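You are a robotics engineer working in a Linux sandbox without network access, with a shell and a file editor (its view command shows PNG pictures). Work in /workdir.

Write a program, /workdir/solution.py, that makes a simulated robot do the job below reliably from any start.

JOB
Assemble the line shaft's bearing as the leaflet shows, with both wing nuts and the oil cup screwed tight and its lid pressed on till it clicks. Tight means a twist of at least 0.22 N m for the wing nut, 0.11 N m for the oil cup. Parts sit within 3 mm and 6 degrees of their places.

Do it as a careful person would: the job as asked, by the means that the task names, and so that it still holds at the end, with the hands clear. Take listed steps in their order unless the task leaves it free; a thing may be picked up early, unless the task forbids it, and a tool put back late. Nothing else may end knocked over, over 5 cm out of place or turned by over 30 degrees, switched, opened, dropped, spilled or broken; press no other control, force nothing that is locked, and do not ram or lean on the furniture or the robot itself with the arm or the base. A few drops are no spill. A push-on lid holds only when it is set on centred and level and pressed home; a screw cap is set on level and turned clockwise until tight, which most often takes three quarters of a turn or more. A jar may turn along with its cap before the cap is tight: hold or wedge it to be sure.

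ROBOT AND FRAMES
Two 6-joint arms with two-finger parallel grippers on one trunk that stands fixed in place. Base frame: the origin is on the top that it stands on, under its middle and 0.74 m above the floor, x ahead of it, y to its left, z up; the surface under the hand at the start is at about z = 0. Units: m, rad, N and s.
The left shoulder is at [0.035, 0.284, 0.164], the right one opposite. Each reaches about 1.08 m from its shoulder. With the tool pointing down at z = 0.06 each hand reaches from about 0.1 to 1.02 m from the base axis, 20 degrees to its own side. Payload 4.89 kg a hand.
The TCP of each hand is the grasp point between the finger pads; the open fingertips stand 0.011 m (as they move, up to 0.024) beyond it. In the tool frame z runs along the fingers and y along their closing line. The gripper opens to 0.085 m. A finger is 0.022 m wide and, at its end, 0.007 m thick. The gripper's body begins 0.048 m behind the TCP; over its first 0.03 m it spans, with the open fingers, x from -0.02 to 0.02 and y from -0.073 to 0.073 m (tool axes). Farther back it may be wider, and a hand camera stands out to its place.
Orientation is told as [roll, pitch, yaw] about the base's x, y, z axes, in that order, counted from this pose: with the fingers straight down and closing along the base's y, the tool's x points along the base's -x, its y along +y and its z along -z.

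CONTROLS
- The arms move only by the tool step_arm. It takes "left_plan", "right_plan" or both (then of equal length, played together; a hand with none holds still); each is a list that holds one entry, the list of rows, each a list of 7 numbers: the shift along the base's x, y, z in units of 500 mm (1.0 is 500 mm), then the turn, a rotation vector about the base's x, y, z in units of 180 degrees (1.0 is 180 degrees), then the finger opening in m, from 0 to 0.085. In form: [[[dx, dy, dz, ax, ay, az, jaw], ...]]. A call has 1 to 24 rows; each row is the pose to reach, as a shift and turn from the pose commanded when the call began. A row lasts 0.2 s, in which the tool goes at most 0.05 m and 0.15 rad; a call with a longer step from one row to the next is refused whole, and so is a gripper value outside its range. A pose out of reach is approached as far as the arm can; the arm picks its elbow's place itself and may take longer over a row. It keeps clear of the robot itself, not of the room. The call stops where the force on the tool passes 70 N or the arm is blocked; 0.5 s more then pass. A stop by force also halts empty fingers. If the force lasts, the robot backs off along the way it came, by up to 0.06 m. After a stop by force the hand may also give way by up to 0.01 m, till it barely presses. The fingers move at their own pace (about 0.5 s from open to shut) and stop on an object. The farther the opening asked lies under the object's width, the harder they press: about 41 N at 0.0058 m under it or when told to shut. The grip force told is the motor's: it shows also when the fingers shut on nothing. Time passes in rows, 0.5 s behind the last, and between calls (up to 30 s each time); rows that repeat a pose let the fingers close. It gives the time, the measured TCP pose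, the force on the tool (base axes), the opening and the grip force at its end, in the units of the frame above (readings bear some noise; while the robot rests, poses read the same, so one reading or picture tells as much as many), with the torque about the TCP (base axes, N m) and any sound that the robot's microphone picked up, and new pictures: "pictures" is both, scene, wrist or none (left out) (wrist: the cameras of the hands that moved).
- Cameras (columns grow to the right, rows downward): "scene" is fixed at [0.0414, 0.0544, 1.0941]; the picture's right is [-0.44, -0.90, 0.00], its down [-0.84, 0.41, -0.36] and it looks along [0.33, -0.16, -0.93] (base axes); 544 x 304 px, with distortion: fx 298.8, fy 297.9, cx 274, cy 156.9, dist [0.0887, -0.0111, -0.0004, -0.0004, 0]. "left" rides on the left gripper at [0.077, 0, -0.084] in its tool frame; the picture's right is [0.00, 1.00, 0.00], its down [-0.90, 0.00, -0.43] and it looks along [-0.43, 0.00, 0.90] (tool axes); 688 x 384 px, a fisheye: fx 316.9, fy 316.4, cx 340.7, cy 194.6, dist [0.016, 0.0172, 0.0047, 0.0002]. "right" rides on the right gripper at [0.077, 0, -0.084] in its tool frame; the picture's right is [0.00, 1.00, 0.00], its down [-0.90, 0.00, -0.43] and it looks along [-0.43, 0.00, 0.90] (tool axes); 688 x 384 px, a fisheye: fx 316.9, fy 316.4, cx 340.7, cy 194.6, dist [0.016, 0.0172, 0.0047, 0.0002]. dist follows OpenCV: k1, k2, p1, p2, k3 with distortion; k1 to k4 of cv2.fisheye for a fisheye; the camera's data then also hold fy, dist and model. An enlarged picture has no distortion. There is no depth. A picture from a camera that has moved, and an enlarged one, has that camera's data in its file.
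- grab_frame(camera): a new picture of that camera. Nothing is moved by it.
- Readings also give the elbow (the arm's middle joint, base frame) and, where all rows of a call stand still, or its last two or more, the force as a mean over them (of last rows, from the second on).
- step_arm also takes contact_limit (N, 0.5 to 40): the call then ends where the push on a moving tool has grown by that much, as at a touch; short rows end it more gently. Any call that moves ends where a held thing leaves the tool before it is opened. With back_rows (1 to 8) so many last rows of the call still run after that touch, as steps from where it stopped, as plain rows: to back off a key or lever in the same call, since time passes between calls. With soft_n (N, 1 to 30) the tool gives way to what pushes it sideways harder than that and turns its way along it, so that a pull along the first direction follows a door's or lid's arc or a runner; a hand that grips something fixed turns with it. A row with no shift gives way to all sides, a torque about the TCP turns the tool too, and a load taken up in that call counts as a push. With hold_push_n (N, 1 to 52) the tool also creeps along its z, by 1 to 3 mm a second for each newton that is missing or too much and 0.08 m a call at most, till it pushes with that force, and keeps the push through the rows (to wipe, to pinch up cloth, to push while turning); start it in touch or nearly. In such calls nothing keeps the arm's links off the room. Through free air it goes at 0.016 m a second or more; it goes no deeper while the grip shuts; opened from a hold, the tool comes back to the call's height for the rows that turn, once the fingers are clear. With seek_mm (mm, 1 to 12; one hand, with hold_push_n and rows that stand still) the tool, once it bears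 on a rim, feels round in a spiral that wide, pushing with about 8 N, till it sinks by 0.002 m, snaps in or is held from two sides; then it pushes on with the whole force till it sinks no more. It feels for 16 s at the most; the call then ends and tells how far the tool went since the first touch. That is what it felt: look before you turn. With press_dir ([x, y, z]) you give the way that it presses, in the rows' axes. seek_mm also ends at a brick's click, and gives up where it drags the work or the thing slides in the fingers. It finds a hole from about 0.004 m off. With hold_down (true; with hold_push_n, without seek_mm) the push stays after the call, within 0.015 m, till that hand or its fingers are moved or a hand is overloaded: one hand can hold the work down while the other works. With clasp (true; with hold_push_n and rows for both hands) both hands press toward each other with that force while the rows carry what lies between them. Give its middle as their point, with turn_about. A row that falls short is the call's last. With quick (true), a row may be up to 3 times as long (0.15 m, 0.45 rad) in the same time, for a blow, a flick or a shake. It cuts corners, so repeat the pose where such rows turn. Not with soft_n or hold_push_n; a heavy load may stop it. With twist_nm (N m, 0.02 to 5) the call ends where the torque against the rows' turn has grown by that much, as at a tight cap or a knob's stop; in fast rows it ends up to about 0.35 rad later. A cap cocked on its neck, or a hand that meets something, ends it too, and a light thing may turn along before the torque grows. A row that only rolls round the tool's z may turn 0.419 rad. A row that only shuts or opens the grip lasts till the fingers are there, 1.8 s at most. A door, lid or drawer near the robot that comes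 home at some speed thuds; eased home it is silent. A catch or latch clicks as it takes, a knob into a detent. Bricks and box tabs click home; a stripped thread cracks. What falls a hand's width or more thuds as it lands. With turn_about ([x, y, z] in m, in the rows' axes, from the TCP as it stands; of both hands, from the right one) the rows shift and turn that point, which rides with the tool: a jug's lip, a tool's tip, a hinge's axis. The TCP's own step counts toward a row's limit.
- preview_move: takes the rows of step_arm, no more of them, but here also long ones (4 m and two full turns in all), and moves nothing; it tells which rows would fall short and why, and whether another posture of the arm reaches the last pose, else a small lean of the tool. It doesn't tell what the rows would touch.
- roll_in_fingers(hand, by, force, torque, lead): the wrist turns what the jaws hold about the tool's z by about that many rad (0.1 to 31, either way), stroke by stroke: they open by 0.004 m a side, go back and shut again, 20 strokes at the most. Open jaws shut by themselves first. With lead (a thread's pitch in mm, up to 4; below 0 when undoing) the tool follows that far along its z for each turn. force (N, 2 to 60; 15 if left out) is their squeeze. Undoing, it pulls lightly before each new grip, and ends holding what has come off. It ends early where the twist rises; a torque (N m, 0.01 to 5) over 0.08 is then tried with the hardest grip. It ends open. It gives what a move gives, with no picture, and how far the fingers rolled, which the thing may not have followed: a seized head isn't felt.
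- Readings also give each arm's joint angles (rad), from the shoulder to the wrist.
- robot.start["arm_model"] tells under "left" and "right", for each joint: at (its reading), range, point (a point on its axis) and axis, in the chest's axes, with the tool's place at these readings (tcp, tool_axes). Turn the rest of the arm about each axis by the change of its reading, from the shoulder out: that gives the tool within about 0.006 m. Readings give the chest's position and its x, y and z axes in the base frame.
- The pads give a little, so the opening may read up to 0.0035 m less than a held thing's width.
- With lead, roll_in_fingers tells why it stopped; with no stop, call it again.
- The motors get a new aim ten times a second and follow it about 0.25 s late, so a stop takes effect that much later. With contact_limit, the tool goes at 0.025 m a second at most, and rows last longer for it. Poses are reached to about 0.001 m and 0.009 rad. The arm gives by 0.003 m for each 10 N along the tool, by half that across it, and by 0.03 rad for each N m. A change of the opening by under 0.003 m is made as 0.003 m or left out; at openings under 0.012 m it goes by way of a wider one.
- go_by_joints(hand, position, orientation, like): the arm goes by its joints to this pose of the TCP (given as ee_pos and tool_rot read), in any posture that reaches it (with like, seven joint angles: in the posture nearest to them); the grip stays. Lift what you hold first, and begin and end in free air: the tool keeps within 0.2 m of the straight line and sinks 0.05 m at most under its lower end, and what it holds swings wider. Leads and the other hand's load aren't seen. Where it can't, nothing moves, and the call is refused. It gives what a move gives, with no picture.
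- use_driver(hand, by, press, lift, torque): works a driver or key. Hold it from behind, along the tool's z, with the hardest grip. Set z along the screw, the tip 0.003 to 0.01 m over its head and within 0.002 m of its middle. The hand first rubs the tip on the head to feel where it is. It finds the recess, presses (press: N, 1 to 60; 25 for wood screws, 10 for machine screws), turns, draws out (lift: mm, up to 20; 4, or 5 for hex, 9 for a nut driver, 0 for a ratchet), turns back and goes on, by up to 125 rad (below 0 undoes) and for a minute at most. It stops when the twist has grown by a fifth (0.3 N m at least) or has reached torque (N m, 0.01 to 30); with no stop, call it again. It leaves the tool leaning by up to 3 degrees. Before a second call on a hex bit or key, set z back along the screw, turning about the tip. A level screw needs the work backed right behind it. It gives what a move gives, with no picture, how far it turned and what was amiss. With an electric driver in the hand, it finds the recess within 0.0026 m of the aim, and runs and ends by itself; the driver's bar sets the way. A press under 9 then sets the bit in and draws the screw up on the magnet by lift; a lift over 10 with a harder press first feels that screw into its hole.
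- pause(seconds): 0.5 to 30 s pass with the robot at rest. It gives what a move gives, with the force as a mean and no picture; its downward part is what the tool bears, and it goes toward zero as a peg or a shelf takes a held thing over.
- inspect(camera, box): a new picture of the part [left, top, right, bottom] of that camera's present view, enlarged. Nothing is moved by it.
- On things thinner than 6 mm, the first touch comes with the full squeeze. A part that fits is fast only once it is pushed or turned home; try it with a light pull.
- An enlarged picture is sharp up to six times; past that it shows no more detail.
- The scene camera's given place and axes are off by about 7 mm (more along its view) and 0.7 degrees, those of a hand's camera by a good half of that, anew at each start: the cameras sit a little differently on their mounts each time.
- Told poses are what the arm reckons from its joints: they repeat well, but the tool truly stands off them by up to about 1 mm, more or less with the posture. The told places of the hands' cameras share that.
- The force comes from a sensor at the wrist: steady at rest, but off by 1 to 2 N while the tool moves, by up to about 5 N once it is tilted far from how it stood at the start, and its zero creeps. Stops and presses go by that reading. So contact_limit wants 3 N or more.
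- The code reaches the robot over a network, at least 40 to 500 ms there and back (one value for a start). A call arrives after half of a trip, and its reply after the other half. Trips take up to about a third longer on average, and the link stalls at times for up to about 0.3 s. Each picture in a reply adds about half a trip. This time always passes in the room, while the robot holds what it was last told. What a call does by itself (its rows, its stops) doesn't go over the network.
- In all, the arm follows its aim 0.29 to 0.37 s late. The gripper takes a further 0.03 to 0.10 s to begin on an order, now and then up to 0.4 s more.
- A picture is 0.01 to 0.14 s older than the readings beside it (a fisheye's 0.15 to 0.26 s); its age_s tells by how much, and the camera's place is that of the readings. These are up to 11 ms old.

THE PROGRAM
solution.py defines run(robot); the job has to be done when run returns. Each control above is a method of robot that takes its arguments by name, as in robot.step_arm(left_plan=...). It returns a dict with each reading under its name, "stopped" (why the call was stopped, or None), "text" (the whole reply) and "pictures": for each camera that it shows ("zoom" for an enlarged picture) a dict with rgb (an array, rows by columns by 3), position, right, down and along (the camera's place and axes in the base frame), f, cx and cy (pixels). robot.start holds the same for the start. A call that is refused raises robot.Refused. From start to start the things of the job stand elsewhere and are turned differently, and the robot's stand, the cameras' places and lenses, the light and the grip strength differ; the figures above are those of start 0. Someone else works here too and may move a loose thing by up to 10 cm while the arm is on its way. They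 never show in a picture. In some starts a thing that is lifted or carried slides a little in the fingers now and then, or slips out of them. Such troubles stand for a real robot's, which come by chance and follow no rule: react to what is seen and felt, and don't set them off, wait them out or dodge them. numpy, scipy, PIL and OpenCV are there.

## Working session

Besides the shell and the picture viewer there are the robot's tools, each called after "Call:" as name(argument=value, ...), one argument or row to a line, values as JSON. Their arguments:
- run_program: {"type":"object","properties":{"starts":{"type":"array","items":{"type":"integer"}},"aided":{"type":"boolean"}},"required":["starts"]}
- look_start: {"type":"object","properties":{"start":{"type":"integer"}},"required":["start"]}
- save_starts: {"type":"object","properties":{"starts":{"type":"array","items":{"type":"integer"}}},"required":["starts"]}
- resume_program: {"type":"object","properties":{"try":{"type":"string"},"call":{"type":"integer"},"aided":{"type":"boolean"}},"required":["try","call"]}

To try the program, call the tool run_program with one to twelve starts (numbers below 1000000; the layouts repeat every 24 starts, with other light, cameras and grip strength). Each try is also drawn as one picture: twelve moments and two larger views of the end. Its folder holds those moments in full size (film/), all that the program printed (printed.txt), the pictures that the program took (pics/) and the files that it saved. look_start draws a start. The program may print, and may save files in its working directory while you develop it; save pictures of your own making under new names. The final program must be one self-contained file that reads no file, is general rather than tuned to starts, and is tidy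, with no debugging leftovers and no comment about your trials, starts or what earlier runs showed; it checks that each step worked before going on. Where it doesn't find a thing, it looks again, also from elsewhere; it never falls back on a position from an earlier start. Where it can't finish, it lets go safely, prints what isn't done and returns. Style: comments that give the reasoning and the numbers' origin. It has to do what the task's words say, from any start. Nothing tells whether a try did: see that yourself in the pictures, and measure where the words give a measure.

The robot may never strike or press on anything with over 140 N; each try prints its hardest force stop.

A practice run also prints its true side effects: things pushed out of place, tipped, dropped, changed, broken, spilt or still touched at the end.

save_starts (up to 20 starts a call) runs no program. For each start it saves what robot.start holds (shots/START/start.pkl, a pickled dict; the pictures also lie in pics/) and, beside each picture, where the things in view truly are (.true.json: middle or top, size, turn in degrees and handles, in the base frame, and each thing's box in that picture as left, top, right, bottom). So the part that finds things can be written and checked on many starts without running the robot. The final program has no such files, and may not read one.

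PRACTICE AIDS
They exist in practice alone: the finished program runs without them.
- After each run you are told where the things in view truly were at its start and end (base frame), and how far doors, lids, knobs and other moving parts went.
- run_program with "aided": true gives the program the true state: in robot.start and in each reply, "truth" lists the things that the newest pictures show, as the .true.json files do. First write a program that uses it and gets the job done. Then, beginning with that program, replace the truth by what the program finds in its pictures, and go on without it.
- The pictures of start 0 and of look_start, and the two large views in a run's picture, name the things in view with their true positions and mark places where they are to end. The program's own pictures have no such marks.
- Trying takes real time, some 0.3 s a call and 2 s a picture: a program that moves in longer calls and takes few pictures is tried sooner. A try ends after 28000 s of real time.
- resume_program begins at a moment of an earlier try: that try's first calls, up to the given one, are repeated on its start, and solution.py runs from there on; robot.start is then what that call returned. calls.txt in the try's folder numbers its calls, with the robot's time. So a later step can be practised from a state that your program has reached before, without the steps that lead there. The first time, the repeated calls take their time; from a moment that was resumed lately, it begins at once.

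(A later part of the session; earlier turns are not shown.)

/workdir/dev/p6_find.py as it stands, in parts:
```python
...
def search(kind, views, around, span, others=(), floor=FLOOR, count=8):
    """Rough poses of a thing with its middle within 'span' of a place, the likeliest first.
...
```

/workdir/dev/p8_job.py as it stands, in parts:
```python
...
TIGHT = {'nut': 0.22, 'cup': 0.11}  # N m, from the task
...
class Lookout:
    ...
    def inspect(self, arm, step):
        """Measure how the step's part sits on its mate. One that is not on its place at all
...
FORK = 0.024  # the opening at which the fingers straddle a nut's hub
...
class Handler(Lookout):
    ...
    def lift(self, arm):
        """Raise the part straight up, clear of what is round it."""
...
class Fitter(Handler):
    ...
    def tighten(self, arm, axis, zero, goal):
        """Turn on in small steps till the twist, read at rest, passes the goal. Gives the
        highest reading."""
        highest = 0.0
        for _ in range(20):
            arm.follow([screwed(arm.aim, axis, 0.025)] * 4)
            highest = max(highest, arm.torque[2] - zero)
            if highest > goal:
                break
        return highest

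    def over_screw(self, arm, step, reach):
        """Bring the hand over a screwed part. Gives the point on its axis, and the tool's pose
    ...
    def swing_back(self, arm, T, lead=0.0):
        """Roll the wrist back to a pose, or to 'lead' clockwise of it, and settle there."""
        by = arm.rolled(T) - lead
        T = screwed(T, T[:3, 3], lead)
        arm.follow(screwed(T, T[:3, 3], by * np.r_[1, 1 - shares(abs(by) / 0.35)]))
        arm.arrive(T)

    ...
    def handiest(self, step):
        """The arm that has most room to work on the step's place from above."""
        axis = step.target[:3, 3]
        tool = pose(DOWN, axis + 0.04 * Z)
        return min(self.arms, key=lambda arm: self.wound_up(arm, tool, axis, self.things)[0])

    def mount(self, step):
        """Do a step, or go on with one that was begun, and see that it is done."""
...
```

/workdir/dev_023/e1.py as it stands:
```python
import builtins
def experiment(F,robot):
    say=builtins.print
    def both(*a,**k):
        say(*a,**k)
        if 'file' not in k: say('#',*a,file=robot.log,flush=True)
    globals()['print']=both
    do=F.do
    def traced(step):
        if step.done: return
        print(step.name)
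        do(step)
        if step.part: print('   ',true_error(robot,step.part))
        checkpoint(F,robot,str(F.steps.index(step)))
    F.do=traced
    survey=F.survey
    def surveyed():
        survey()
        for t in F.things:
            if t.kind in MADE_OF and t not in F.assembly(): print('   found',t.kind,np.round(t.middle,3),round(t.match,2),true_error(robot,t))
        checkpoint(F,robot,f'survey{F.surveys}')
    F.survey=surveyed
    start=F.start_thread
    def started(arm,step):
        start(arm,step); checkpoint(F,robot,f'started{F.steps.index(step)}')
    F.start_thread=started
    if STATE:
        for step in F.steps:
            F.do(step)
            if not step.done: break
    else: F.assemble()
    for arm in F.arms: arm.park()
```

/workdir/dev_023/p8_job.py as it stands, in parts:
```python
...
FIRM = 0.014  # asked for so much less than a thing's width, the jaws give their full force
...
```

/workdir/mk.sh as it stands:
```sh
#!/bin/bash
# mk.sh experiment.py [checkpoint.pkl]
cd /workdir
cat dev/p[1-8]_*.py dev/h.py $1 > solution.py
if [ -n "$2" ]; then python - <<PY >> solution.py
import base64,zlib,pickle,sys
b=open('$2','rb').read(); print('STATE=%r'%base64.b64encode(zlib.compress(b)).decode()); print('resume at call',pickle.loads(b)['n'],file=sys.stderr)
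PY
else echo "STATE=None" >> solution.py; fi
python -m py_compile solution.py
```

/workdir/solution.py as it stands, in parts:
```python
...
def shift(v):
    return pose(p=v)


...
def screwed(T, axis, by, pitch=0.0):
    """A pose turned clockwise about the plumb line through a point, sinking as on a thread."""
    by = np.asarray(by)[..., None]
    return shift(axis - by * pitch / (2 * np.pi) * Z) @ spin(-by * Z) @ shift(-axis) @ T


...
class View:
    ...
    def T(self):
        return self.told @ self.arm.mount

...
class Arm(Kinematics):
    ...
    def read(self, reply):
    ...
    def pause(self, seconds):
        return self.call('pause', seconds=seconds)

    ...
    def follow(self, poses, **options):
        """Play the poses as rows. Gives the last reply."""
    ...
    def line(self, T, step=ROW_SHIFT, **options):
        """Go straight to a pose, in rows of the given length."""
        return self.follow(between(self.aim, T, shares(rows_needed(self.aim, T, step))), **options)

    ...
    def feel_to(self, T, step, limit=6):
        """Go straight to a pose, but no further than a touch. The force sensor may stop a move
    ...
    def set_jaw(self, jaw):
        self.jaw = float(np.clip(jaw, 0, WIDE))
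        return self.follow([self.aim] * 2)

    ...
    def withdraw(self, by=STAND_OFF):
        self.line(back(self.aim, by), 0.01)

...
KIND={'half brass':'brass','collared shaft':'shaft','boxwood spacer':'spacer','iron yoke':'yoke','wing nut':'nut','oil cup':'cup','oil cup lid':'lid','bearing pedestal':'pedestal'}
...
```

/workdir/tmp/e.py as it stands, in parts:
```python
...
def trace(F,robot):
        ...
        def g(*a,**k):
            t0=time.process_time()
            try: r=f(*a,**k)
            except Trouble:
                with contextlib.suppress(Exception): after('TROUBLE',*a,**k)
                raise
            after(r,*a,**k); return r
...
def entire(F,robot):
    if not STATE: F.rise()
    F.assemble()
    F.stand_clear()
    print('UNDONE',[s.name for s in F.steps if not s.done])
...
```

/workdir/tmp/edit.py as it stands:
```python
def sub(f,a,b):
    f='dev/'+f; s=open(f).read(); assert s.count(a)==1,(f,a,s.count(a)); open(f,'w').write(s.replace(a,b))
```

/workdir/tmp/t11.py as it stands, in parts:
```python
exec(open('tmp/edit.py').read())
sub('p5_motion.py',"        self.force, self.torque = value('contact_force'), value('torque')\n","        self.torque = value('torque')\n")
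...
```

```bash
cd /workdir; ls runs | tail -12; for s in 128 130; do echo == $s; cat runs/035_start$s/printed.txt | tail -30 | cut -c1-220; grep -n "checkpoint" runs/035_start$s/log.txt | tail -9; done
```

```text
032_start121
032_start124
032_start125
032_start126
032_start127
032_start129
032_start131
032_start135
033_start127
034_start127
035_start128
035_start130
== 128
UNDONE []
first wing nut before true-est [ 0.2  0.5 -0.9] tilt 0 yaw -136.0
twist per 0.012 rad [0.01, 0.01, 0.0, -0.01, 0.01, 0.01, 0.07, 0.1, 0.19, 0.15, 0.19, 0.95]
first wing nut after true-est [ 0.3  0.1 -0.7] tilt 0 yaw -139.0
second wing nut before true-est [ 1.5  0.3 -0.7] tilt 0 yaw -141.0
twist per 0.012 rad [0.17, -0.02, -0.01, -0.01, -0.02, 0.0, 0.06, 0.09, 0.04, 0.15, 0.21, 0.77]
second wing nut after true-est [ 1.2  0.1 -1.3] tilt 0 yaw -149.0
peak MB 576 real 2716 sim 2121.3 pictures 167
382:# checkpoint 4 at call 315, t 652, real 905
434:# checkpoint 5 at call 358, t 734, real 991
529:# checkpoint started6 at call 441, t 884, real 1186
669:# checkpoint 6 at call 577, t 1152, real 1444
744:# checkpoint started7 at call 642, t 1270, real 1599
877:# checkpoint 7 at call 771, t 1532, real 1932
949:# checkpoint started8 at call 834, t 1654, real 2110
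1018:# checkpoint 8 at call 899, t 1776, real 2308
1098:# checkpoint 9 at call 968, t 1896, real 2461
== 130
UNDONE []
first wing nut before true-est [ 0.3 -0.9 -0.5] tilt 0 yaw -126.0
twist per 0.012 rad [0.07, 0.08, 0.09, 0.07, 0.08, 0.13, 0.19, 0.25, 0.13, 0.15, 0.06, 0.33]
first wing nut after true-est [ 0.2 -0.3 -0.6] tilt 0 yaw -137.0
second wing nut before true-est [-0.1  0.3 -0.2] tilt 0 yaw 44.0
twist per 0.012 rad [-0.01, -0.01, 0.02, 0.08, 0.13, 0.2, 0.01, 0.03, 0.1, 0.16, 0.21, 0.29]
second wing nut after true-est [-0.6 -0.5 -0.3] tilt 0 yaw 33.0
peak MB 568 real 2319 sim 1942.5 pictures 133
309:# checkpoint 4 at call 253, t 528, real 598
364:# checkpoint 5 at call 299, t 619, real 713
432:# checkpoint started6 at call 358, t 724, real 861
562:# checkpoint 6 at call 484, t 976, real 1155
634:# checkpoint started7 at call 547, t 1099, real 1318
762:# checkpoint 7 at call 671, t 1349, real 1568
833:# checkpoint started8 at call 733, t 1465, real 1740
896:# checkpoint 8 at call 792, t 1583, real 1921
954:# checkpoint 9 at call 841, t 1673, real 2028
```

```bash
cd /workdir; sed -n 535,556p runs/035_start130/log.txt | cut -c1-200; echo; sed -n 735,756p runs/035_start130/log.txt | cut -c1-200; echo; sed -n 962,1110p runs/035_start130/log.txt | grep step_arm | cut -c1-150
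```

```text
461 t940.2 step_arm left_plan=10 | [ 0.258  -0.0136  0.1457] F[ 0.6 -0.8 -0.9] M[ 0.12  0.09 -0.02] w0.0248 g0.0
462 t941.4 step_arm left_plan=2 | [ 0.258  -0.0136  0.1457] F[ 0.8 -0.9 -1.4] M[ 0.14  0.11 -0.01] w0.0248 g0.0
463 t942.3 step_arm left_plan=1 | [ 0.258  -0.0136  0.1457] F[ 0.3 -0.8 -1.4] M[0.13 0.04 0.  ] w0.0248 g0.0
464 t943.5 step_arm left_plan=2 | [ 0.258  -0.0136  0.1457] F[ 0.4 -0.8 -1.5] M[0.14 0.04 0.  ] w0.0248 g0.1
465 t945.7 step_arm left_plan=7 contact_limit=5 | [ 0.2579 -0.0135  0.1221] F[ 0.  -1.3 -1. ] M[0.18 0.   0.  ] w0.0245 g0.1
466 t949.6 step_arm left_plan=24 twist_nm=0.15 | [ 0.2581 -0.0136  0.1219] F[ 0.7 -1.3 -0.6] M[0.16 0.09 0.11] w0.0211 g3.3 ['stopped in row 16 (left hand): the torque grew by the amount asked; the co
467 t951.3 step_arm left_plan=4 | [ 0.2581 -0.0136  0.1219] F[-0.1 -1.2 -1.2] M[ 0.18 -0.03  0.2 ] w0.0218 g5.1
468 t952.9 step_arm left_plan=4 | [ 0.2581 -0.0135  0.1219] F[ 0.3 -1.  -0.8] M[0.15 0.05 0.25] w0.0221 g5.3
469 t954.5 step_arm left_plan=4 | [ 0.2581 -0.0135  0.1219] F[ 0.4 -1.3 -1.3] M[0.23 0.02 0.27] w0.0224 g6.2
470 t956.0 step_arm left_plan=4 | [ 0.2582 -0.0135  0.1219] F[ 0.4 -1.3 -1.2] M[0.14 0.1  0.32] w0.0224 g6.5
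471 t957.6 step_arm left_plan=4 | [ 0.2582 -0.0135  0.1219] F[ 0.3 -1.5 -1. ] M[0.25 0.02 0.31] w0.0224 g7.0
472 t959.2 step_arm left_plan=4 | [ 0.2582 -0.0134  0.1219] F[ 0.5 -1.8 -1.4] M[0.31 0.02 0.36] w0.0228 g8.1
473 t960.8 step_arm left_plan=4 | [ 0.2582 -0.0134  0.1219] F[ 0.7 -0.9 -0.3] M[0.15 0.12 0.42] w0.0228 g7.9
474 t962.4 step_arm left_plan=4 | [ 0.2583 -0.0134  0.1219] F[ 0.3 -2.5 -1.2] M[0.33 0.   0.44] w0.0231 g8.6
475 t964.0 step_arm left_plan=4 | [ 0.2583 -0.0134  0.1218] F[-0.2 -2.4 -1.2] M[ 0.3  -0.06  0.44] w0.0231 g9.2
476 t965.6 step_arm left_plan=4 | [ 0.2583 -0.0134  0.1218] F[ 0.2 -0.4 -0.5] M[0.03 0.08 0.51] w0.0235 g10.0
#    tighten 0.51
477 t966.9 step_arm left_plan=3 | [ 0.2583 -0.0134  0.1218] F[ 0.3 -1.  -0.9] M[0.16 0.04 0.  ] w0.0235 g0.0 ['stopped in row 3 (left hand): the held thing left the tool; the commanded pose is now the
478 t967.9 step_arm left_plan=1 | [ 0.2583 -0.0135  0.1457] F[ 0.4 -1.6 -1.5] M[ 0.25  0.06 -0.04] w0.0235 g0.1
479 t970.0 step_arm left_plan=6 | [ 0.2421 -0.0139  0.2328] F[ 0.7 -1.7 -0.8] M[0.22 0.05 0.07] w0.0853 g0.0
480 t971.6 pause seconds=1.0 | [ 0.242  -0.0139  0.2328] F[ 0.9 -1.  -1.1] M[0.12 0.07 0.03] w0.0853 g0.0 | [ 0.3301 -0.5011  0.3299] F[ 0.7 -0.5 -0.8] M[0.06 0.09 0.01] w0.0847 g0.1
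481 inspect left

648 t1311.2 step_arm left_plan=3 | [0.1406 0.0133 0.1218] F[ 0.7 -1.2 -1.6] M[0.18 0.11 0.  ] w0.0248 g0.1
649 t1312.2 step_arm left_plan=1 | [0.1406 0.0135 0.146 ] F[ 0.4 -1.2 -1.6] M[ 0.17  0.07 -0.01] w0.0248 g0.1
650 t1315.0 step_arm left_plan=10 | [0.1407 0.0134 0.1459] F[ 0.3 -1.3 -1.4] M[ 0.16  0.03 -0.01] w0.0248 g0.2
651 t1316.2 step_arm left_plan=2 | [0.1407 0.0133 0.1458] F[ 0.2 -1.6 -1.7] M[ 0.23  0.04 -0.01] w0.0248 g0.0
652 t1317.2 step_arm left_plan=1 | [0.1407 0.0133 0.1459] F[ 0.1 -1.6 -1.8] M[0.24 0.02 0.  ] w0.0248 g0.0
653 t1318.4 step_arm left_plan=2 | [0.1407 0.0133 0.1459] F[ 0.3 -1.9 -1.5] M[ 0.28  0.04 -0.01] w0.0248 g0.1
654 t1320.4 step_arm left_plan=6 contact_limit=5 | [0.1406 0.0133 0.1226] F[ 0.7 -1.5 -1. ] M[0.21 0.11 0.  ] w0.0248 g0.0
655 t1324.6 step_arm left_plan=24 twist_nm=0.15 | [0.141  0.0132 0.1223] F[ 0.4 -1.5 -1.1] M[0.22 0.04 0.12] w0.0218 g4.4 ['stopped in row 16 (left hand): the torque grew by the amount asked; the comm
656 t1326.2 step_arm left_plan=4 | [0.1411 0.0132 0.1223] F[ 0.5 -0.9 -0.7] M[0.16 0.08 0.23] w0.0221 g5.2
657 t1327.8 step_arm left_plan=4 | [0.1411 0.0132 0.1223] F[ 0.3 -1.3 -1. ] M[0.15 0.11 0.27] w0.0224 g5.6
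658 t1329.4 step_arm left_plan=4 | [0.1411 0.0132 0.1223] F[ 0.1 -1.9 -1.3] M[0.27 0.01 0.29] w0.0224 g6.0
659 t1331.0 step_arm left_plan=4 | [0.1411 0.0132 0.1223] F[-0.2 -2.1 -1.1] M[ 0.35 -0.03  0.32] w0.0228 g6.6
660 t1332.6 step_arm left_plan=4 | [0.1412 0.0133 0.1223] F[ 0.5 -1.3 -1.2] M[0.17 0.13 0.34] w0.0228 g7.6
661 t1334.1 step_arm left_plan=4 | [0.1412 0.0133 0.1223] F[ 0.9 -1.2 -1.1] M[0.16 0.2  0.37] w0.0231 g7.8
662 t1335.8 step_arm left_plan=4 | [0.1412 0.0133 0.1223] F[ 0.4 -1.7 -1.1] M[0.29 0.01 0.4 ] w0.0231 g8.2
663 t1337.4 step_arm left_plan=4 | [0.1412 0.0133 0.1223] F[ 0.1 -1.5 -1.1] M[0.24 0.   0.45] w0.0235 g8.6
#    tighten 0.45
664 t1339.0 step_arm left_plan=3 | [0.1412 0.0133 0.1222] F[ 0.8 -1.9 -1.1] M[0.26 0.12 0.03] w0.0241 g0.1 ['stopped in row 3 (left hand): the held thing left the tool; the commanded pose is now the m
665 t1339.9 step_arm left_plan=1 | [0.1412 0.0132 0.1462] F[ 0.4 -1.3 -1.5] M[0.2  0.06 0.  ] w0.0241 g0.1
666 t1342.6 step_arm left_plan=9 | [0.1283 0.0212 0.2332] F[ 1.  -0.9 -2.1] M[0.08 0.04 0.02] w0.0853 g0.0
667 t1344.2 pause seconds=1.0 | [0.1284 0.0211 0.2333] F[ 0.7 -1.2 -2.3] M[0.11 0.   0.03] w0.0853 g0.0 | [ 0.3303 -0.5001  0.3296] F[ 0.5 -0.5 -0.4] M[0.04 0.06 0.03] w0.0847 g0.0
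668 inspect left

849 t1696.0 step_arm right_plan=24 | [ 0.2839 -0.076   0.1832] F[ 0.6 -1.9 -0.2] M[ 0.22  0.08 -0.02] w0.0245 g0.1
850 t1701.6 step_arm right_plan=24 | [ 0.2694 -0.0442  0.1872] F[ 0.5 -1.5 -0.6] M[ 0.21  0.06 -0.01] w0.0245 g0.0
851 t1706.0 step_arm right_plan=18 | [ 0.2571 -0.0145  0.1599] F[ 0.4 -1.3  0.3] M[0.18 0.03 0.02] w0.0245 g0.0
852 t1708.2 step_arm right_plan=7 | [ 0.2572 -0.0142  0.1443] F[-0.2 -0.9  0. ] M[ 0.12 -0.04  0.02] w0.0245 g0.0
853 t1709.2 step_arm right_plan=1 | [ 0.2573 -0.0142  0.1443] F[-0.1 -0.7  0.3] M[ 0.08 -0.01  0.03] w0.0245 g0.0
854 t1710.3 step_arm right_plan=2 | [ 0.2573 -0.0142  0.1443] F[ 0.  -0.7  0.4] M[ 0.1  -0.01  0.04] w0.0245 g0.0
855 t1712.5 step_arm right_plan=7 contact_limit=5 | [ 0.258  -0.0137  0.1268] F[ 2.1 -0.7 -0.2] M[ 0.09  0.08 -0.02] w0.0245 g0.0 ["stopped in row 7 (
856 t1713.6 step_arm right_plan=2 contact_limit=5 | [ 0.2583 -0.0136  0.1263] F[ 2.2 -0.4 -0.7] M[ 0.05  0.04 -0.02] w0.0245 g0.1 ["stopped in row 2 (
858 t1716.2 step_arm right_plan=3 | [ 0.2577 -0.0138  0.1273] F[ 0.1 -0.9  0. ] M[0.12 0.   0.02] w0.0245 g0.0
859 t1717.8 step_arm right_plan=4 | [ 0.2577 -0.0138  0.1273] F[-0.2 -0.4 -0.1] M[ 0.06 -0.05  0.02] w0.0245 g0.0
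860 t1719.4 step_arm right_plan=4 | [ 0.2577 -0.0138  0.1273] F[-0.3 -1.   0. ] M[ 0.13 -0.08  0.02] w0.0245 g0.1
861 t1721.0 step_arm right_plan=4 | [ 0.2577 -0.0138  0.1272] F[-0.4 -1.4 -0.1] M[ 0.19 -0.09  0.01] w0.0245 g0.1
862 t1722.6 step_arm right_plan=4 | [ 0.2576 -0.0139  0.1272] F[-0.2 -1.4  0.1] M[ 0.19 -0.05  0.02] w0.0245 g0.0
863 t1724.2 step_arm right_plan=4 | [ 0.2576 -0.0139  0.1272] F[ 0.  -1.3 -0.4] M[ 0.17 -0.02  0.02] w0.0245 g0.1
864 t1725.8 step_arm right_plan=4 | [ 0.2576 -0.0138  0.1272] F[ 0.5 -1.3  0.1] M[0.17 0.06 0.03] w0.0245 g0.0
865 t1727.4 step_arm right_plan=4 | [ 0.2576 -0.0138  0.1271] F[ 0.1 -1.  -0.3] M[0.13 0.01 0.04] w0.0245 g0.0
866 t1729.0 step_arm right_plan=4 | [ 0.2576 -0.0138  0.1271] F[ 0.4 -0.7  0.1] M[0.08 0.06 0.03] w0.0245 g0.0
867 t1730.5 step_arm right_plan=4 | [ 0.2576 -0.0139  0.1271] F[ 0.7 -0.3  0.1] M[0.03 0.1  0.03] w0.0245 g0.1
868 t1732.1 step_arm right_plan=4 | [ 0.2576 -0.0138  0.127 ] F[ 0.3 -0.7 -0.9] M[0.08 0.03 0.04] w0.0245 g0.1
869 t1733.7 step_arm right_plan=4 | [ 0.2576 -0.0139  0.127 ] F[ 0.3 -1.2 -0.2] M[0.18 0.06 0.02] w0.0245 g0.1
870 t1735.3 step_arm right_plan=4 | [ 0.2576 -0.0139  0.127 ] F[ 0.8 -1.1 -0.1] M[0.14 0.1  0.01] w0.0245 g0.1
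871 t1736.9 step_arm right_plan=4 | [ 0.2576 -0.0139  0.1269] F[ 0.3 -0.8 -0.4] M[0.1  0.03 0.03] w0.0245 g0.0
872 t1738.5 step_arm right_plan=4 | [ 0.2576 -0.0139  0.1269] F[ 0.4 -0.4 -0.1] M[0.05 0.05 0.02] w0.0245 g0.0
873 t1740.1 step_arm right_plan=4 | [ 0.2576 -0.0139  0.1269] F[-0.1 -0.4 -0.4] M[ 0.03 -0.01  0.01] w0.0245 g0.1
874 t1741.7 step_arm right_plan=4 | [ 0.2576 -0.0139  0.1269] F[-0.4 -0.9 -0.6] M[ 0.11 -0.06  0.03] w0.0245 g0.1
875 t1743.3 step_arm right_plan=4 | [ 0.2575 -0.0139  0.1268] F[ 0.6 -0.7 -0.1] M[0.09 0.09 0.02] w0.0245 g0.0
876 t1744.9 step_arm right_plan=4 | [ 0.2575 -0.0139  0.1268] F[ 0.  -0.4  0.2] M[0.05 0.   0.04] w0.0245 g0.1
877 t1746.5 step_arm right_plan=4 | [ 0.2574 -0.0139  0.1266] F[ 0.3 -0.4  0.5] M[0.05 0.04 0.04] w0.0245 g0.0
878 t1748.1 step_arm right_plan=4 | [ 0.2574 -0.0139  0.1266] F[0.1 0.2 0.4] M[-0.02  0.02  0.02] w0.0245 g0.0
879 t1749.7 step_arm right_plan=4 | [ 0.2574 -0.0139  0.1266] F[ 0.6 -0.6  0.2] M[0.08 0.09 0.01] w0.0245 g0.1
880 t1751.3 step_arm right_plan=4 | [ 0.2574 -0.0139  0.1265] F[ 0.9 -0.3  0.2] M[0.03 0.13 0.03] w0.0245 g0.2
881 t1752.9 step_arm right_plan=4 | [ 0.2574 -0.0139  0.1265] F[ 0.2 -1.   0.3] M[0.14 0.02 0.02] w0.0245 g0.1
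882 t1754.5 step_arm right_plan=4 | [ 0.2573 -0.0139  0.1265] F[-0.3 -1.   0.2] M[ 0.14 -0.04  0.01] w0.0245 g0.1
883 t1756.0 step_arm right_plan=4 | [ 0.2573 -0.0139  0.1265] F[-0.6 -1.  -0.4] M[ 0.14 -0.1   0.02] w0.0245 g0.0
884 t1757.7 step_arm right_plan=4 | [ 0.2573 -0.0139  0.127 ] F[ 0.5 -0.7 -0.3] M[0.08 0.05 0.02] w0.0245 g0.1
885 t1759.2 step_arm right_plan=4 | [ 0.2573 -0.0139  0.127 ] F[ 0.6 -0.7  0.2] M[0.08 0.07 0.02] w0.0245 g0.0
886 t1760.8 step_arm right_plan=4 | [ 0.2573 -0.0139  0.127 ] F[ 0.4 -0.4  0.6] M[0.05 0.03 0.03] w0.0245 g0.0
887 t1762.4 step_arm right_plan=4 | [ 0.2573 -0.0139  0.1269] F[ 0.3 -0.4  0.6] M[0.04 0.02 0.02] w0.0245 g0.1
888 t1764.0 step_arm right_plan=4 | [ 0.2574 -0.0139  0.1269] F[ 0.7 -0.9  1. ] M[0.1  0.03 0.02] w0.0245 g0.1
889 t1765.6 step_arm right_plan=4 | [ 0.2575 -0.0139  0.1269] F[ 0.6 -1.1  0.5] M[ 0.12 -0.02  0.04] w0.0245 g0.3
890 t1767.2 step_arm right_plan=4 | [ 0.2577 -0.014   0.1269] F[ 1.4 -1.1 -0.1] M[0.06 0.01 0.05] w0.0248 g0.7
891 t1768.8 step_arm right_plan=4 | [ 0.2578 -0.0142  0.127 ] F[ 1.1 -1.2 -0.4] M[0.03 0.02 0.05] w0.0248 g0.9
892 t1770.4 step_arm right_plan=4 | [ 0.2579 -0.0142  0.127 ] F[ 0.3 -0.9 -0.5] M[ 0.1  -0.02  0.1 ] w0.0252 g1.2
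893 t1772.7 step_arm right_plan=4 | [ 0.2578 -0.0143  0.127 ] F[-0.1 -0.1 -0.3] M[ 0.01 -0.02  0.02] w0.0252 g0.0
894 t1774.3 step_arm right_plan=4 | [ 0.2578 -0.0143  0.127 ] F[ 0.1 -0.9  0.3] M[0.11 0.02 0.02] w0.0252 g0.1
895 t1775.9 step_arm right_plan=4 | [ 0.2578 -0.0143  0.127 ] F[ 0.1 -0.5  0.1] M[0.05 0.01 0.02] w0.0252 g0.0
896 t1777.5 step_arm right_plan=4 | [ 0.2578 -0.0143  0.1269] F[ 0.1 -0.7  0.2] M[0.09 0.   0.02] w0.0252 g0.0
897 t1779.0 step_arm right_plan=4 | [ 0.2578 -0.0143  0.1269] F[ 0.3 -0.5  0.2] M[0.05 0.03 0.02] w0.0252 g0.1
898 t1780.6 step_arm right_plan=4 | [ 0.2578 -0.0143  0.1268] F[ 0.4 -0.2 -0.4] M[0.01 0.05 0.02] w0.0252 g0.0
899 t1782.2 step_arm right_plan=4 | [ 0.2578 -0.0143  0.1268] F[-0.1 -0.1  0.5] M[-0.01 -0.01  0.03] w0.0252 g0.1
900 t1783.8 step_arm right_plan=4 | [ 0.2578 -0.0143  0.1268] F[-0.1 -0.7  0.5] M[ 0.07 -0.02  0.04] w0.0252 g0.2
901 t1786.1 step_arm right_plan=4 | [ 0.2577 -0.0143  0.1269] F[ 0.5 -1.  -0.3] M[0.12 0.06 0.02] w0.0241 g0.1
902 t1787.7 step_arm right_plan=4 | [ 0.2577 -0.0143  0.1269] F[ 1.2 -1.3  0. ] M[0.14 0.12 0.03] w0.0241 g0.6
903 t1789.3 step_arm right_plan=4 | [ 0.2577 -0.0144  0.1269] F[ 0.8 -1.   0. ] M[0.12 0.08 0.08] w0.0245 g1.1
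904 t1790.9 step_arm right_plan=4 | [ 0.2577 -0.0144  0.1269] F[ 0.8 -1.   0.4] M[0.12 0.09 0.14] w0.0248 g2.0
905 t1792.5 step_arm right_plan=4 | [ 0.2577 -0.0144  0.1268] F[ 0.9 -1.1 -0.4] M[0.15 0.07 0.2 ] w0.0252 g3.2
906 t1794.8 step_arm right_plan=4 | [ 0.2576 -0.0144  0.1269] F[-0.1 -1.  -0.3] M[ 0.11 -0.06  0.08] w0.0248 g0.8
907 t1796.4 step_arm right_plan=4 | [ 0.2577 -0.0144  0.1269] F[ 0.1 -0.6 -0.1] M[ 0.09 -0.03  0.1 ] w0.0252 g1.6
908 t1798.7 step_arm right_plan=4 | [ 0.2573 -0.0147  0.1272] F[-0.1 -0.5  0.1] M[ 0.07 -0.03  0.01] w0.0235 g0.1
909 t1800.3 step_arm right_plan=4 | [ 0.2574 -0.0147  0.1272] F[ 0.3 -0.9 -0.1] M[0.12 0.01 0.28] w0.0252 g4.0
910 t1801.7 step_arm right_plan=3 | [ 0.2573 -0.0147  0.1272] F[ 0.1  0.  -0.2] M[0.   0.01 0.01] w0.0235 g0.0
911 t1802.7 step_arm right_plan=1 | [ 0.2578 -0.0144  0.1507] F[ 0.3 -0.4 -0.4] M[0.04 0.06 0.02] w0.0235 g0.1
912 t1804.5 step_arm right_plan=5 | [ 0.2573 -0.0147  0.2011] F[ 0.2 -0.4  0. ] M[0.04 0.03 0.03] w0.0235 g0.1
913 t1806.5 step_arm right_plan=6 | [ 0.2414 -0.0148  0.2331] F[-0.1  0.5  0.1] M[-0.06 -0.01  0.03] w0.0853 g0.0
916 t1810.9 step_arm right_plan=9 | [ 0.2496 -0.0004  0.2336] F[-0.1 -0.4  0.4] M[ 0.08 -0.03  0.01] w0.0853 g0.1
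919 t1818.9 step_arm right_plan=15 | [ 0.3305 -0.5001  0.3306] F[-0.5 -0.1  0.3] M[ 0.01 -0.06  0.02] w0.0853 g0.1
920 t1822.3 step_arm left_plan=13 | [0.1913 0.1118 0.1714] F[ 0.5 -1.8 -2.9] M[-0.04  0.23 -0.1 ] w0.0847 g0.1
923 t1828.0 step_arm left_plan=15 | [0.202  0.1056 0.1712] F[-0.3 -2.7 -2.3] M[ 0.16  0.24 -0.19] w0.0847 g0.1
926 t1834.2 step_arm left_plan=10 | [0.1413 0.0127 0.1606] F[ 1.  -2.  -1.3] M[0.27 0.14 0.01] w0.0235 g0.0
927 t1835.6 step_arm left_plan=3 | [0.1413 0.0129 0.1447] F[ 0.4 -2.1 -1.4] M[0.32 0.06 0.02] w0.0235 g0.0
928 t1836.6 step_arm left_plan=1 | [0.1413 0.0128 0.1447] F[ 0.  -2.2 -1.2] M[0.32 0.01 0.02] w0.0235 g0.0
929 t1837.8 step_arm left_plan=2 | [0.1413 0.0128 0.1447] F[ 0.6 -2.3 -1.2] M[0.35 0.08 0.02] w0.0235 g0.0
930 t1840.0 step_arm left_plan=6 contact_limit=5 | [0.1412 0.0126 0.1199] F[ 0.9 -1.9 -1. ] M[0.28 0.14 0.  ] w0.0235 g0.1
932 t1842.4 step_arm left_plan=3 | [0.1412 0.0125 0.1199] F[ 1.  -2.1 -1.1] M[0.3  0.17 0.01] w0.0235 g0.0
933 t1844.0 step_arm left_plan=4 | [0.1412 0.0125 0.1204] F[ 0.6 -2.1 -1.1] M[0.3  0.11 0.  ] w0.0235 g0.0
934 t1845.6 step_arm left_plan=4 | [0.1412 0.0125 0.1204] F[ 0.6 -2.2 -1.6] M[0.31 0.12 0.02] w0.0235 g0.1
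935 t1847.2 step_arm left_plan=4 | [0.1412 0.0125 0.1204] F[ 0.6 -2.1 -1.6] M[0.3  0.1  0.01] w0.0235 g0.0
936 t1848.8 step_arm left_plan=4 | [0.1412 0.0125 0.1203] F[ 0.6 -2.3 -1.2] M[0.33 0.09 0.  ] w0.0235 g0.0
937 t1850.4 step_arm left_plan=4 | [0.1411 0.0125 0.1203] F[ 0.6 -2.3 -1.2] M[0.33 0.11 0.01] w0.0235 g0.0
938 t1852.0 step_arm left_plan=4 | [0.1411 0.0125 0.1203] F[ 0.8 -2.1 -1.3] M[ 0.31  0.14 -0.01] w0.0235 g0.1
939 t1853.6 step_arm left_plan=4 | [0.1411 0.0125 0.1202] F[ 0.9 -2.1 -1.3] M[0.29 0.15 0.  ] w0.0235 g0.0
940 t1855.2 step_arm left_plan=4 | [0.1411 0.0125 0.1202] F[ 0.7 -2.1 -1.4] M[ 0.29  0.1  -0.01] w0.0235 g0.0
941 t1856.8 step_arm left_plan=4 | [0.1411 0.0125 0.1202] F[ 0.6 -2.1 -1.2] M[0.28 0.1  0.02] w0.0235 g0.1
942 t1858.5 step_arm left_plan=4 | [0.1411 0.0124 0.1201] F[ 0.8 -1.9 -1.4] M[0.25 0.11 0.01] w0.0235 g0.0
943 t1860.0 step_arm left_plan=4 | [0.1411 0.0124 0.1201] F[ 0.9 -2.2 -1.4] M[0.31 0.13 0.01] w0.0235 g0.1
944 t1861.6 step_arm left_plan=4 | [0.1411 0.0124 0.1201] F[ 1.  -2.6 -1.3] M[0.38 0.15 0.02] w0.0235 g0.0
945 t1863.2 step_arm left_plan=4 | [0.141  0.0124 0.12  ] F[ 1.  -2.2 -1.4] M[0.3  0.15 0.01] w0.0235 g0.0
946 t1864.8 step_arm left_plan=4 | [0.141  0.0124 0.12  ] F[ 0.5 -1.9 -1.4] M[0.26 0.08 0.01] w0.0235 g0.1
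947 t1866.4 step_arm left_plan=4 | [0.141  0.0124 0.1199] F[ 0.2 -2.4 -1.3] M[0.33 0.03 0.01] w0.0235 g0.1
948 t1868.0 step_arm left_plan=4 | [0.141  0.0124 0.1199] F[ 0.6 -2.3 -1.4] M[0.33 0.09 0.02] w0.0235 g0.0
949 t1869.6 step_arm left_plan=4 | [0.1409 0.0125 0.1206] F[ 0.8 -2.5 -1.5] M[0.36 0.11 0.02] w0.0235 g0.1
950 t1871.2 step_arm left_plan=4 | [0.1409 0.0125 0.1205] F[ 0.8 -2.7 -1.5] M[0.38 0.12 0.02] w0.0235 g0.1
951 t1872.8 step_arm left_plan=4 | [0.1409 0.0125 0.1205] F[ 0.9 -2.6 -1.8] M[0.39 0.14 0.01] w0.0235 g0.0
952 t1874.4 step_arm left_plan=4 | [0.1408 0.0125 0.1204] F[ 0.8 -2.2 -1.5] M[0.34 0.14 0.  ] w0.0235 g0.0
953 t1876.0 step_arm left_plan=4 | [0.1408 0.0125 0.1204] F[ 0.8 -2.2 -1.4] M[ 0.31  0.14 -0.01] w0.0235 g0.2
954 t1877.6 step_arm left_plan=4 | [0.1408 0.0125 0.1204] F[ 0.8 -2.2 -1.4] M[ 0.33  0.14 -0.01] w0.0235 g0.1
955 t1879.2 step_arm left_plan=4 | [0.1408 0.0124 0.1203] F[ 1.  -2.6 -1.4] M[ 0.36  0.15 -0.01] w0.0235 g0.0
956 t1880.8 step_arm left_plan=4 | [0.1408 0.0124 0.1203] F[ 0.9 -2.5 -1.6] M[0.38 0.14 0.  ] w0.0235 g0.1
957 t1882.3 step_arm left_plan=4 | [0.1408 0.0124 0.1202] F[ 0.8 -2.4 -1.6] M[0.34 0.12 0.02] w0.0235 g0.0
958 t1884.0 step_arm left_plan=4 | [0.1408 0.0124 0.1202] F[ 1.  -2.4 -1.5] M[0.35 0.15 0.01] w0.0235 g0.1
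959 t1885.5 step_arm left_plan=4 | [0.1408 0.0124 0.1202] F[ 0.9 -2.3 -1.6] M[ 0.33  0.14 -0.01] w0.0235 g0.1
960 t1887.1 step_arm left_plan=4 | [0.1408 0.0124 0.1202] F[ 0.9 -2.6 -1.6] M[0.38 0.14 0.01] w0.0235 g0.0
961 t1888.7 step_arm left_plan=4 | [0.1407 0.0124 0.1201] F[ 1.  -2.3 -1.8] M[0.36 0.15 0.02] w0.0235 g0.1
962 t1890.3 step_arm left_plan=4 | [0.1407 0.0124 0.1201] F[ 1.2 -2.1 -1.7] M[0.33 0.17 0.  ] w0.0235 g0.0
963 t1891.9 step_arm left_plan=4 | [0.141  0.0123 0.12  ] F[ 0.6 -2.2 -1.1] M[ 0.36  0.11 -0.01] w0.0235 g0.0
964 t1893.5 step_arm left_plan=4 | [0.1407 0.0124 0.1211] F[ 0.1 -2.6 -1.3] M[0.44 0.09 0.02] w0.0241 g0.2
965 t1895.1 step_arm left_plan=4 | [0.1406 0.0125 0.121 ] F[ 0.2 -2.2 -0.9] M[0.39 0.12 0.04] w0.0241 g1.1
966 t1896.7 step_arm left_plan=4 | [0.1409 0.0128 0.121 ] F[ 1.4 -1.4 -1.6] M[0.28 0.21 0.07] w0.0245 g1.4
967 t1898.3 step_arm left_plan=4 | [0.1408 0.0128 0.121 ] F[ 0.9 -2.3 -1.2] M[0.32 0.18 0.16] w0.0248 g2.3
968 t1899.9 step_arm left_plan=4 | [0.1409 0.0128 0.121 ] F[ 1.2 -2.1 -1.4] M[0.34 0.18 0.2 ] w0.0252 g3.1
969 t1901.5 step_arm left_plan=4 | [0.1409 0.0128 0.1209] F[ 0.7 -2.8 -1.7] M[0.41 0.11 0.24] w0.0255 g4.2
970 t1903.8 step_arm left_plan=4 | [0.141  0.0129 0.121 ] F[ 1.1 -2.2 -1.3] M[0.28 0.18 0.  ] w0.0241 g0.0
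971 t1905.4 step_arm left_plan=4 | [0.1409 0.0129 0.121 ] F[ 0.8 -2.3 -1.3] M[ 0.31  0.12 -0.01] w0.0241 g0.1
972 t1907.0 step_arm left_plan=4 | [0.1409 0.0129 0.121 ] F[ 0.8 -2.6 -1.5] M[ 0.35  0.12 -0.01] w0.0241 g0.1
973 t1908.6 step_arm left_plan=4 | [0.1409 0.0129 0.1209] F[ 1.  -2.2 -1.7] M[0.3  0.16 0.  ] w0.0241 g0.0
974 t1910.2 step_arm left_plan=4 | [0.1409 0.0129 0.1209] F[ 0.9 -2.8 -1.2] M[0.39 0.12 0.  ] w0.0241 g0.0
975 t1911.7 step_arm left_plan=4 | [0.1409 0.0129 0.1208] F[ 0.4 -2.6 -1.5] M[0.39 0.05 0.  ] w0.0241 g0.0
976 t1913.3 step_arm left_plan=4 | [0.1409 0.0129 0.1208] F[ 0.8 -2.6 -1.5] M[0.35 0.11 0.03] w0.0245 g0.5
977 t1915.0 step_arm left_plan=4 | [0.1409 0.0129 0.1208] F[ 0.4 -2.5 -0.9] M[0.35 0.07 0.09] w0.0248 g1.6
978 t1916.6 step_arm left_plan=4 | [0.1409 0.0129 0.1208] F[ 0.3 -2.6 -1.1] M[0.35 0.05 0.14] w0.0252 g2.1
979 t1918.1 step_arm left_plan=4 | [0.1409 0.0129 0.1208] F[ 0.3 -2.4 -0.9] M[0.35 0.04 0.21] w0.0255 g3.4
980 t1920.4 step_arm left_plan=4 | [0.1407 0.0129 0.1209] F[ 0.3 -2.3 -1.5] M[0.33 0.06 0.02] w0.0235 g0.4
981 t1922.0 step_arm left_plan=4 | [0.1407 0.0129 0.1209] F[ 1.2 -2.3 -1.8] M[0.33 0.19 0.04] w0.0235 g1.0
982 t1923.6 step_arm left_plan=4 | [0.1407 0.0129 0.1208] F[ 0.7 -2.2 -1.6] M[0.3  0.15 0.11] w0.0241 g1.4
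983 t1925.2 step_arm left_plan=4 | [0.1407 0.0129 0.1208] F[ 1.  -2.8 -1.7] M[0.39 0.13 0.17] w0.0245 g3.2
984 t1926.8 step_arm left_plan=4 | [0.1407 0.0129 0.1208] F[ 0.7 -2.7 -1.6] M[0.41 0.08 0.22] w0.0248 g3.5
985 t1928.4 step_arm left_plan=4 | [0.1407 0.0129 0.1208] F[ 0.5 -2.4 -1.4] M[0.36 0.09 0.3 ] w0.0252 g4.2
986 t1929.8 step_arm left_plan=3 | [0.1407 0.0129 0.1207] F[ 0.9 -2.3 -1.5] M[0.34 0.14 0.  ] w0.0231 g0.1
987 t1930.8 step_arm left_plan=1 | [0.1409 0.013  0.1448] F[ 0.9 -2.8 -1.3] M[ 0.42  0.12 -0.02] w0.0231 g0.1
988 t1932.6 step_arm left_plan=5 | [0.1407 0.013  0.1946] F[ 0.5 -2.4 -1.2] M[ 0.34  0.09 -0.01] w0.0231 g0.0
```

```bash
cd /workdir; grep -n "tighten" runs/035_start128/log.txt; grep -B9 -A2 "#    tighten" runs/035_start128/log.txt | cut -c1-150; echo; grep -n "FORK\|SLACK" dev/p*.py | head
```

```text
658:#    tighten 0.53
668:# first wing nut: tightened with 0.53 N m
866:#    tighten 0.46
876:# second wing nut: tightened with 0.46 N m
1007:#    tighten 0.5
1017:# oil cup: tightened with 0.50 N m
561 t1128.9 step_arm left_plan=4 | [ 0.3173 -0.0987  0.1201] F[0.1 0.4 0.5] M[-0.05  0.02  0.  ] w0.0248 g0.1
562 t1130.4 step_arm left_plan=4 | [ 0.3174 -0.0989  0.1198] F[ 0.2 -0.2  0.6] M[0.03 0.03 0.  ] w0.0248 g0.2
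563 t1131.9 step_arm left_plan=4 | [ 0.3174 -0.0989  0.1198] F[-0.1  0.2  0.7] M[-0.02 -0.01  0.  ] w0.0248 g0.0
564 t1133.5 step_arm left_plan=4 | [ 0.3174 -0.0989  0.1198] F[ 0.3 -0.1  0.5] M[0.03 0.06 0.01] w0.0248 g0.0
565 t1135.6 step_arm left_plan=4 | [ 0.3175 -0.0988  0.12  ] F[-0.1  0.3  0.6] M[-0.03  0.    0.  ] w0.0231 g0.0
566 t1137.1 step_arm left_plan=4 | [ 0.3175 -0.0988  0.1199] F[0.1 0.3 0.3] M[-0.02  0.04  0.04] w0.0241 g1.0
567 t1138.6 step_arm left_plan=4 | [ 0.3175 -0.0988  0.1199] F[-0.2  0.1  0. ] M[-0.01 -0.03  0.13] w0.0244 g2.9
568 t1140.2 step_arm left_plan=4 | [ 0.3175 -0.0988  0.1199] F[ 0.3 -0.1 -0.3] M[0.03 0.02 0.23] w0.0251 g4.0
569 t1141.7 step_arm left_plan=4 | [ 0.3176 -0.0987  0.1199] F[ 0.3 -0.1  0.4] M[0.1  0.   0.53] w0.0257 g17.0
#    tighten 0.53
570 t1142.9 step_arm left_plan=3 | [ 0.3172 -0.0995  0.1202] F[-0.3  0.1  0.6] M[-0.01 -0.03  0.01] w0.0241 g0.0 ['stopped in row 3 (left hand): the h
571 t1143.8 step_arm left_plan=1 | [ 0.3168 -0.0992  0.1442] F[0.1 0.3 0. ] M[-0.03  0.02 -0.01] w0.0241 g0.0
--
755 t1510.3 step_arm left_plan=4 | [ 0.2029 -0.0631  0.1208] F[0.2 0.4 1.1] M[-0.04  0.02  0.18] w0.0224 g4.5
756 t1511.8 step_arm left_plan=4 | [ 0.2029 -0.0631  0.1208] F[-0.4 -0.4  0.6] M[ 0.03 -0.01  0.26] w0.0228 g4.9
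757 t1513.4 step_arm left_plan=4 | [ 0.2029 -0.0631  0.1208] F[-0.3 -0.1  0.3] M[-0.02  0.    0.28] w0.0231 g5.7
758 t1514.9 step_arm left_plan=4 | [ 0.2029 -0.0631  0.1208] F[0.3 0.1 0.5] M[0.   0.05 0.33] w0.0231 g5.7
759 t1516.5 step_arm left_plan=4 | [ 0.203  -0.063   0.1208] F[-0.2 -0.6  0.4] M[ 0.12 -0.08  0.33] w0.0231 g6.3
760 t1518.0 step_arm left_plan=4 | [ 0.203  -0.063   0.1207] F[ 0.2 -0.6  0.4] M[0.03 0.08 0.35] w0.0238 g7.4
761 t1519.5 step_arm left_plan=4 | [ 0.203  -0.063   0.1207] F[0.  0.2 0.8] M[-0.07  0.07  0.41] w0.0238 g7.3
762 t1521.0 step_arm left_plan=4 | [ 0.2031 -0.063   0.1207] F[-0.2  0.5  0.6] M[-0.03 -0.03  0.43] w0.0241 g8.2
763 t1522.6 step_arm left_plan=4 | [ 0.2031 -0.0629  0.1207] F[-0.1 -0.6  0.2] M[-0.01  0.03  0.48] w0.0241 g8.4
#    tighten 0.46
764 t1523.8 step_arm left_plan=3 | [ 0.2031 -0.063   0.1207] F[-0.2  0.   0.5] M[ 0.   -0.04  0.01] w0.0238 g0.0 ['stopped in row 3 (left hand): the h
765 t1524.7 step_arm left_plan=1 | [ 0.2031 -0.0629  0.1454] F[ 0.4 -0.1 -0.3] M[ 0.02  0.04 -0.01] w0.0238 g0.2
--
883 t1752.9 step_arm left_plan=4 | [ 0.2608 -0.081   0.1552] F[-0.3 -0.5  0.3] M[ 0.08 -0.02  0.16] w0.0284 g31.0
884 t1754.4 step_arm left_plan=4 | [ 0.2608 -0.0811  0.1552] F[-0.8 -0.5  0.3] M[ 0.08 -0.11  0.18] w0.0284 g30.9
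885 t1756.0 step_arm left_plan=4 | [ 0.2608 -0.0811  0.1552] F[-0.2 -0.3  0.3] M[ 0.04 -0.01  0.2 ] w0.0284 g31.0
886 t1757.5 step_arm left_plan=4 | [ 0.2607 -0.0811  0.1552] F[-0.4 -0.2  0.2] M[ 0.03 -0.03  0.2 ] w0.0284 g30.9
887 t1759.0 step_arm left_plan=4 | [ 0.2607 -0.0811  0.1552] F[-0.4 -0.4  0.4] M[ 0.05 -0.05  0.2 ] w0.0284 g30.6
888 t1760.5 step_arm left_plan=4 | [ 0.2607 -0.0811  0.1552] F[-0.4 -0.4  0.4] M[ 0.04 -0.03  0.18] w0.0284 g30.9
889 t1762.1 step_arm left_plan=4 | [ 0.2607 -0.0811  0.1552] F[ 0.  -0.4  0.7] M[0.06 0.02 0.21] w0.0284 g30.9
890 t1763.6 step_arm left_plan=4 | [ 0.2607 -0.0811  0.1551] F[-0.3 -0.1  0.2] M[ 0.   -0.04  0.22] w0.0284 g30.9
891 t1765.1 step_arm left_plan=4 | [ 0.2607 -0.081   0.1551] F[0.  0.  0.3] M[-0.02  0.04  0.52] w0.0287 g31.1
#    tighten 0.5
892 t1766.5 step_arm left_plan=2 | [ 0.2607 -0.081   0.1551] F[0. 0. 0.] M[ 0.01 -0.01  0.01] w0.0419 g0.1
893 t1768.4 step_arm left_plan=6 | [ 0.2613 -0.0812  0.2057] F[-0.1 -0.2  0. ] M[ 0.04 -0.03  0.01] w0.0419 g0.0

dev/p8_job.py:319:FORK = 0.024  # the opening at which the fingers straddle a nut's hub
dev/p8_job.py:320:SLACK = 0.7  # how far they then turn before their edges meet its wings
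dev/p8_job.py:321:SWEEP = np.pi + SLACK + 0.4  # the wrist's turn for one stroke and for tightening at its end
dev/p8_job.py:673:        arm.jaw = FORK
dev/p8_job.py:690:            if self.stroke(arm, axis, np.pi + SLACK - lead, 0.15, pace):
dev/p8_job.py:693:            wings = arm.rolled(start) - SLACK
```

```bash
cd /workdir; python - <<'E'
import re
L=[l for l in open('runs/035_start128/log.txt') if re.match(r'\d+ t',l)]
prev=None
for l in L:
    n=int(l.split()[0]); t=float(l.split()[1][1:])
    m=re.search(r'M\[([^\]]*)\] w([\d.]+) g([\d.]+)',l)
    mz=float(m.group(1).split()[2])
    if n>975 and 'plan=4 ' in l and (abs(mz)>0.05 or t-prev>2): print(n,round(t-prev,1),mz,m.group(2),m.group(3))
    prev=t
E
```

```text
1016 1.6 0.08 0.0248 0.5
1017 2.1 0.11 0.0248 2.2
1018 1.5 0.2 0.0251 2.9
1019 2.1 0.16 0.0251 2.0
1020 1.6 0.2 0.0257 3.1
1021 2.5 0.96 0.0244 28.6
1077 1.5 0.06 0.0248 1.0
1078 1.5 0.11 0.0251 1.9
1079 2.1 0.2 0.0215 7.0
1085 1.5 0.09 0.0251 1.3
1086 1.6 0.12 0.0251 1.8
1087 2.1 0.07 0.0244 2.0
1088 1.5 0.18 0.0248 2.6
1089 1.6 0.24 0.0257 3.8
1090 1.5 0.8 0.0241 26.1
```

```bash
cd /workdir; grep -il "crack" runs/*/log.txt runs/*/printed.txt runs/*/calls.txt 2>/dev/null | head; grep -h "#    tighten" runs/02[4-9]*/log.txt runs/03*/log.txt | awk '{print $3}' | sort -n | uniq -c | awk '{printf "%s×%s ", $2, $1}'; echo; grep -ho "heard: [^'\"]*" runs/0[23]*/log.txt | sort | uniq -c; ls runs/035_start130; cat runs/035_start130/calls.txt | sed -n 838,843p | cut -c1-200
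```

```text
0.02×1 0.2×2 0.23×3 0.25×2 0.29×2 0.3×2 0.31×1 0.35×1 0.38×1 0.39×1 0.4×1 0.42×1 0.43×1 0.45×7 0.46×5 0.47×6 0.48×4 0.49×4 0.5×4 0.51×2 0.52×1 0.53×2 0.54×1 0.55×2 0.56×6 0.57×1 0.58×3 0.59×1 0.6×1 0.61×1 0.62×2 0.63×1 0.64×1 0.65×1 0.67×1 0.76×1 0.77×1 
     19 heard: snap
     24 heard: thud
calls.txt
cp_0.pkl
cp_1.pkl
cp_2.pkl
cp_3.pkl
cp_4.pkl
cp_5.pkl
cp_6.pkl
cp_7.pkl
cp_8.pkl
cp_9.pkl
cp_started6.pkl
cp_started7.pkl
cp_started8.pkl
cp_survey1.pkl
film
film.png
log.txt
pics
printed.txt
shots.bin
solution.py
838 1668.2 s inspect
839 1671.3 s step_arm
840 1672.9 s pause
841 1673.0 s inspect
842 1677.2 s step_arm
843 1680.8 s step_arm
```

```bash
cd /workdir; python - <<'E'
exec(open('tmp/edit.py').read())
sub('p8_job.py','''        """Turn on in small steps till the twist, read at rest, passes the goal. Gives the
        highest reading."""
        highest = 0.0
        for _ in range(20):
            arm.follow([screwed(arm.aim, axis, 0.025)] * 4)
            highest = max(highest, arm.torque[2] - zero)
''','''        """Turn on in small steps till the twist passes the goal. Gives the highest twist that
        lasted through a rest, as a mere jolt would not."""
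        highest = 0.0
        for _ in range(24):
            arm.follow([screwed(arm.aim, axis, 0.025)] * 4)
            if arm.torque[2] - zero > highest:
                arm.pause(0.5)
                highest = max(highest, arm.torque[2] - zero)
''')
E
cat > tmp/e_tight2.py <<'E'
def true_yaw(robot,thing):
    c=[t for t in robot.truth if KIND.get(t['name'])==thing.kind]
    t=min(c,key=lambda t:np.linalg.norm(t['centre']-thing.middle))
    return t['yaw'],round(t['centre'][2],4)
def retest(F,robot,step):
    arm=F.handiest(step); part=step.part; before=true_yaw(robot,part); out=[]
    if step.kind=='nut':
        arm.jaw=FORK; lift=shift(0.024*Z)
        axis,start=F.over_screw(arm,step,0.006)
        wings=np.arctan2(start[1,0],start[0,0])-np.arctan2(part.T[1,0],part.T[0,0])
        lead=max(0.0,(wings+0.3)%np.pi-0.3)
        F.swing_back(arm,lift@start,lead); arm.feel_to(screwed(start,axis,lead),0.004,5)
        arm.pause(0.5); zero=arm.torque[2]
        arm.line(screwed(arm.aim,axis,0.3))
        for k in range(50):
            arm.jaw=arm.width
            arm.follow([screwed(arm.aim,axis,0.02)]*3); out.append((round(float(arm.torque[2]-zero),2),round(arm.width*1000,1)))
            if out[-1][0]>0.25: break
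        arm.line(screwed(arm.aim,axis,-0.3)); arm.line(lift@arm.aim); arm.withdraw()
    else:
        arm.jaw=0.042
        axis,start=F.over_screw(arm,step,0.021)
        arm.feel_to(start,0.004,5); arm.pause(0.5); zero=arm.torque[2]; arm.set_jaw(0.03-FIRM)
        for k in range(25):
            arm.follow([screwed(arm.aim,axis,0.01)]*3); out.append(round(float(arm.torque[2]-zero),2))
            if out[-1]>0.12: break
        arm.set_jaw(0.042); arm.withdraw()
    F.inspect(arm,step); print('RETEST',step.name,'yaw,z before',before,'after',true_yaw(robot,part),'twist',out[-8:])
def experiment(F,robot):
    trace(F,robot); mount=F.mount
    def tested(step):
        mount(step)
        if step.kind in TIGHT:
            try: retest(F,robot,step)
            except Trouble as t: print('RETEST failed',t)
    F.mount=tested
    entire(F,robot)
E
cat dev/e1.py tmp/e_tight2.py > tmp/e.py; ./mk.sh tmp/e.py; sed -n '/def tighten/,/return highest/p' solution.py
```

```text
    def tighten(self, arm, axis, zero, goal):
        """Turn on in small steps till the twist passes the goal. Gives the highest twist that
        lasted through a rest, as a mere jolt would not."""
        highest = 0.0
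        for _ in range(24):
            arm.follow([screwed(arm.aim, axis, 0.025)] * 4)
            if arm.torque[2] - zero > highest:
                arm.pause(0.5)
                highest = max(highest, arm.torque[2] - zero)
            if highest > goal:
                break
        return highest
```

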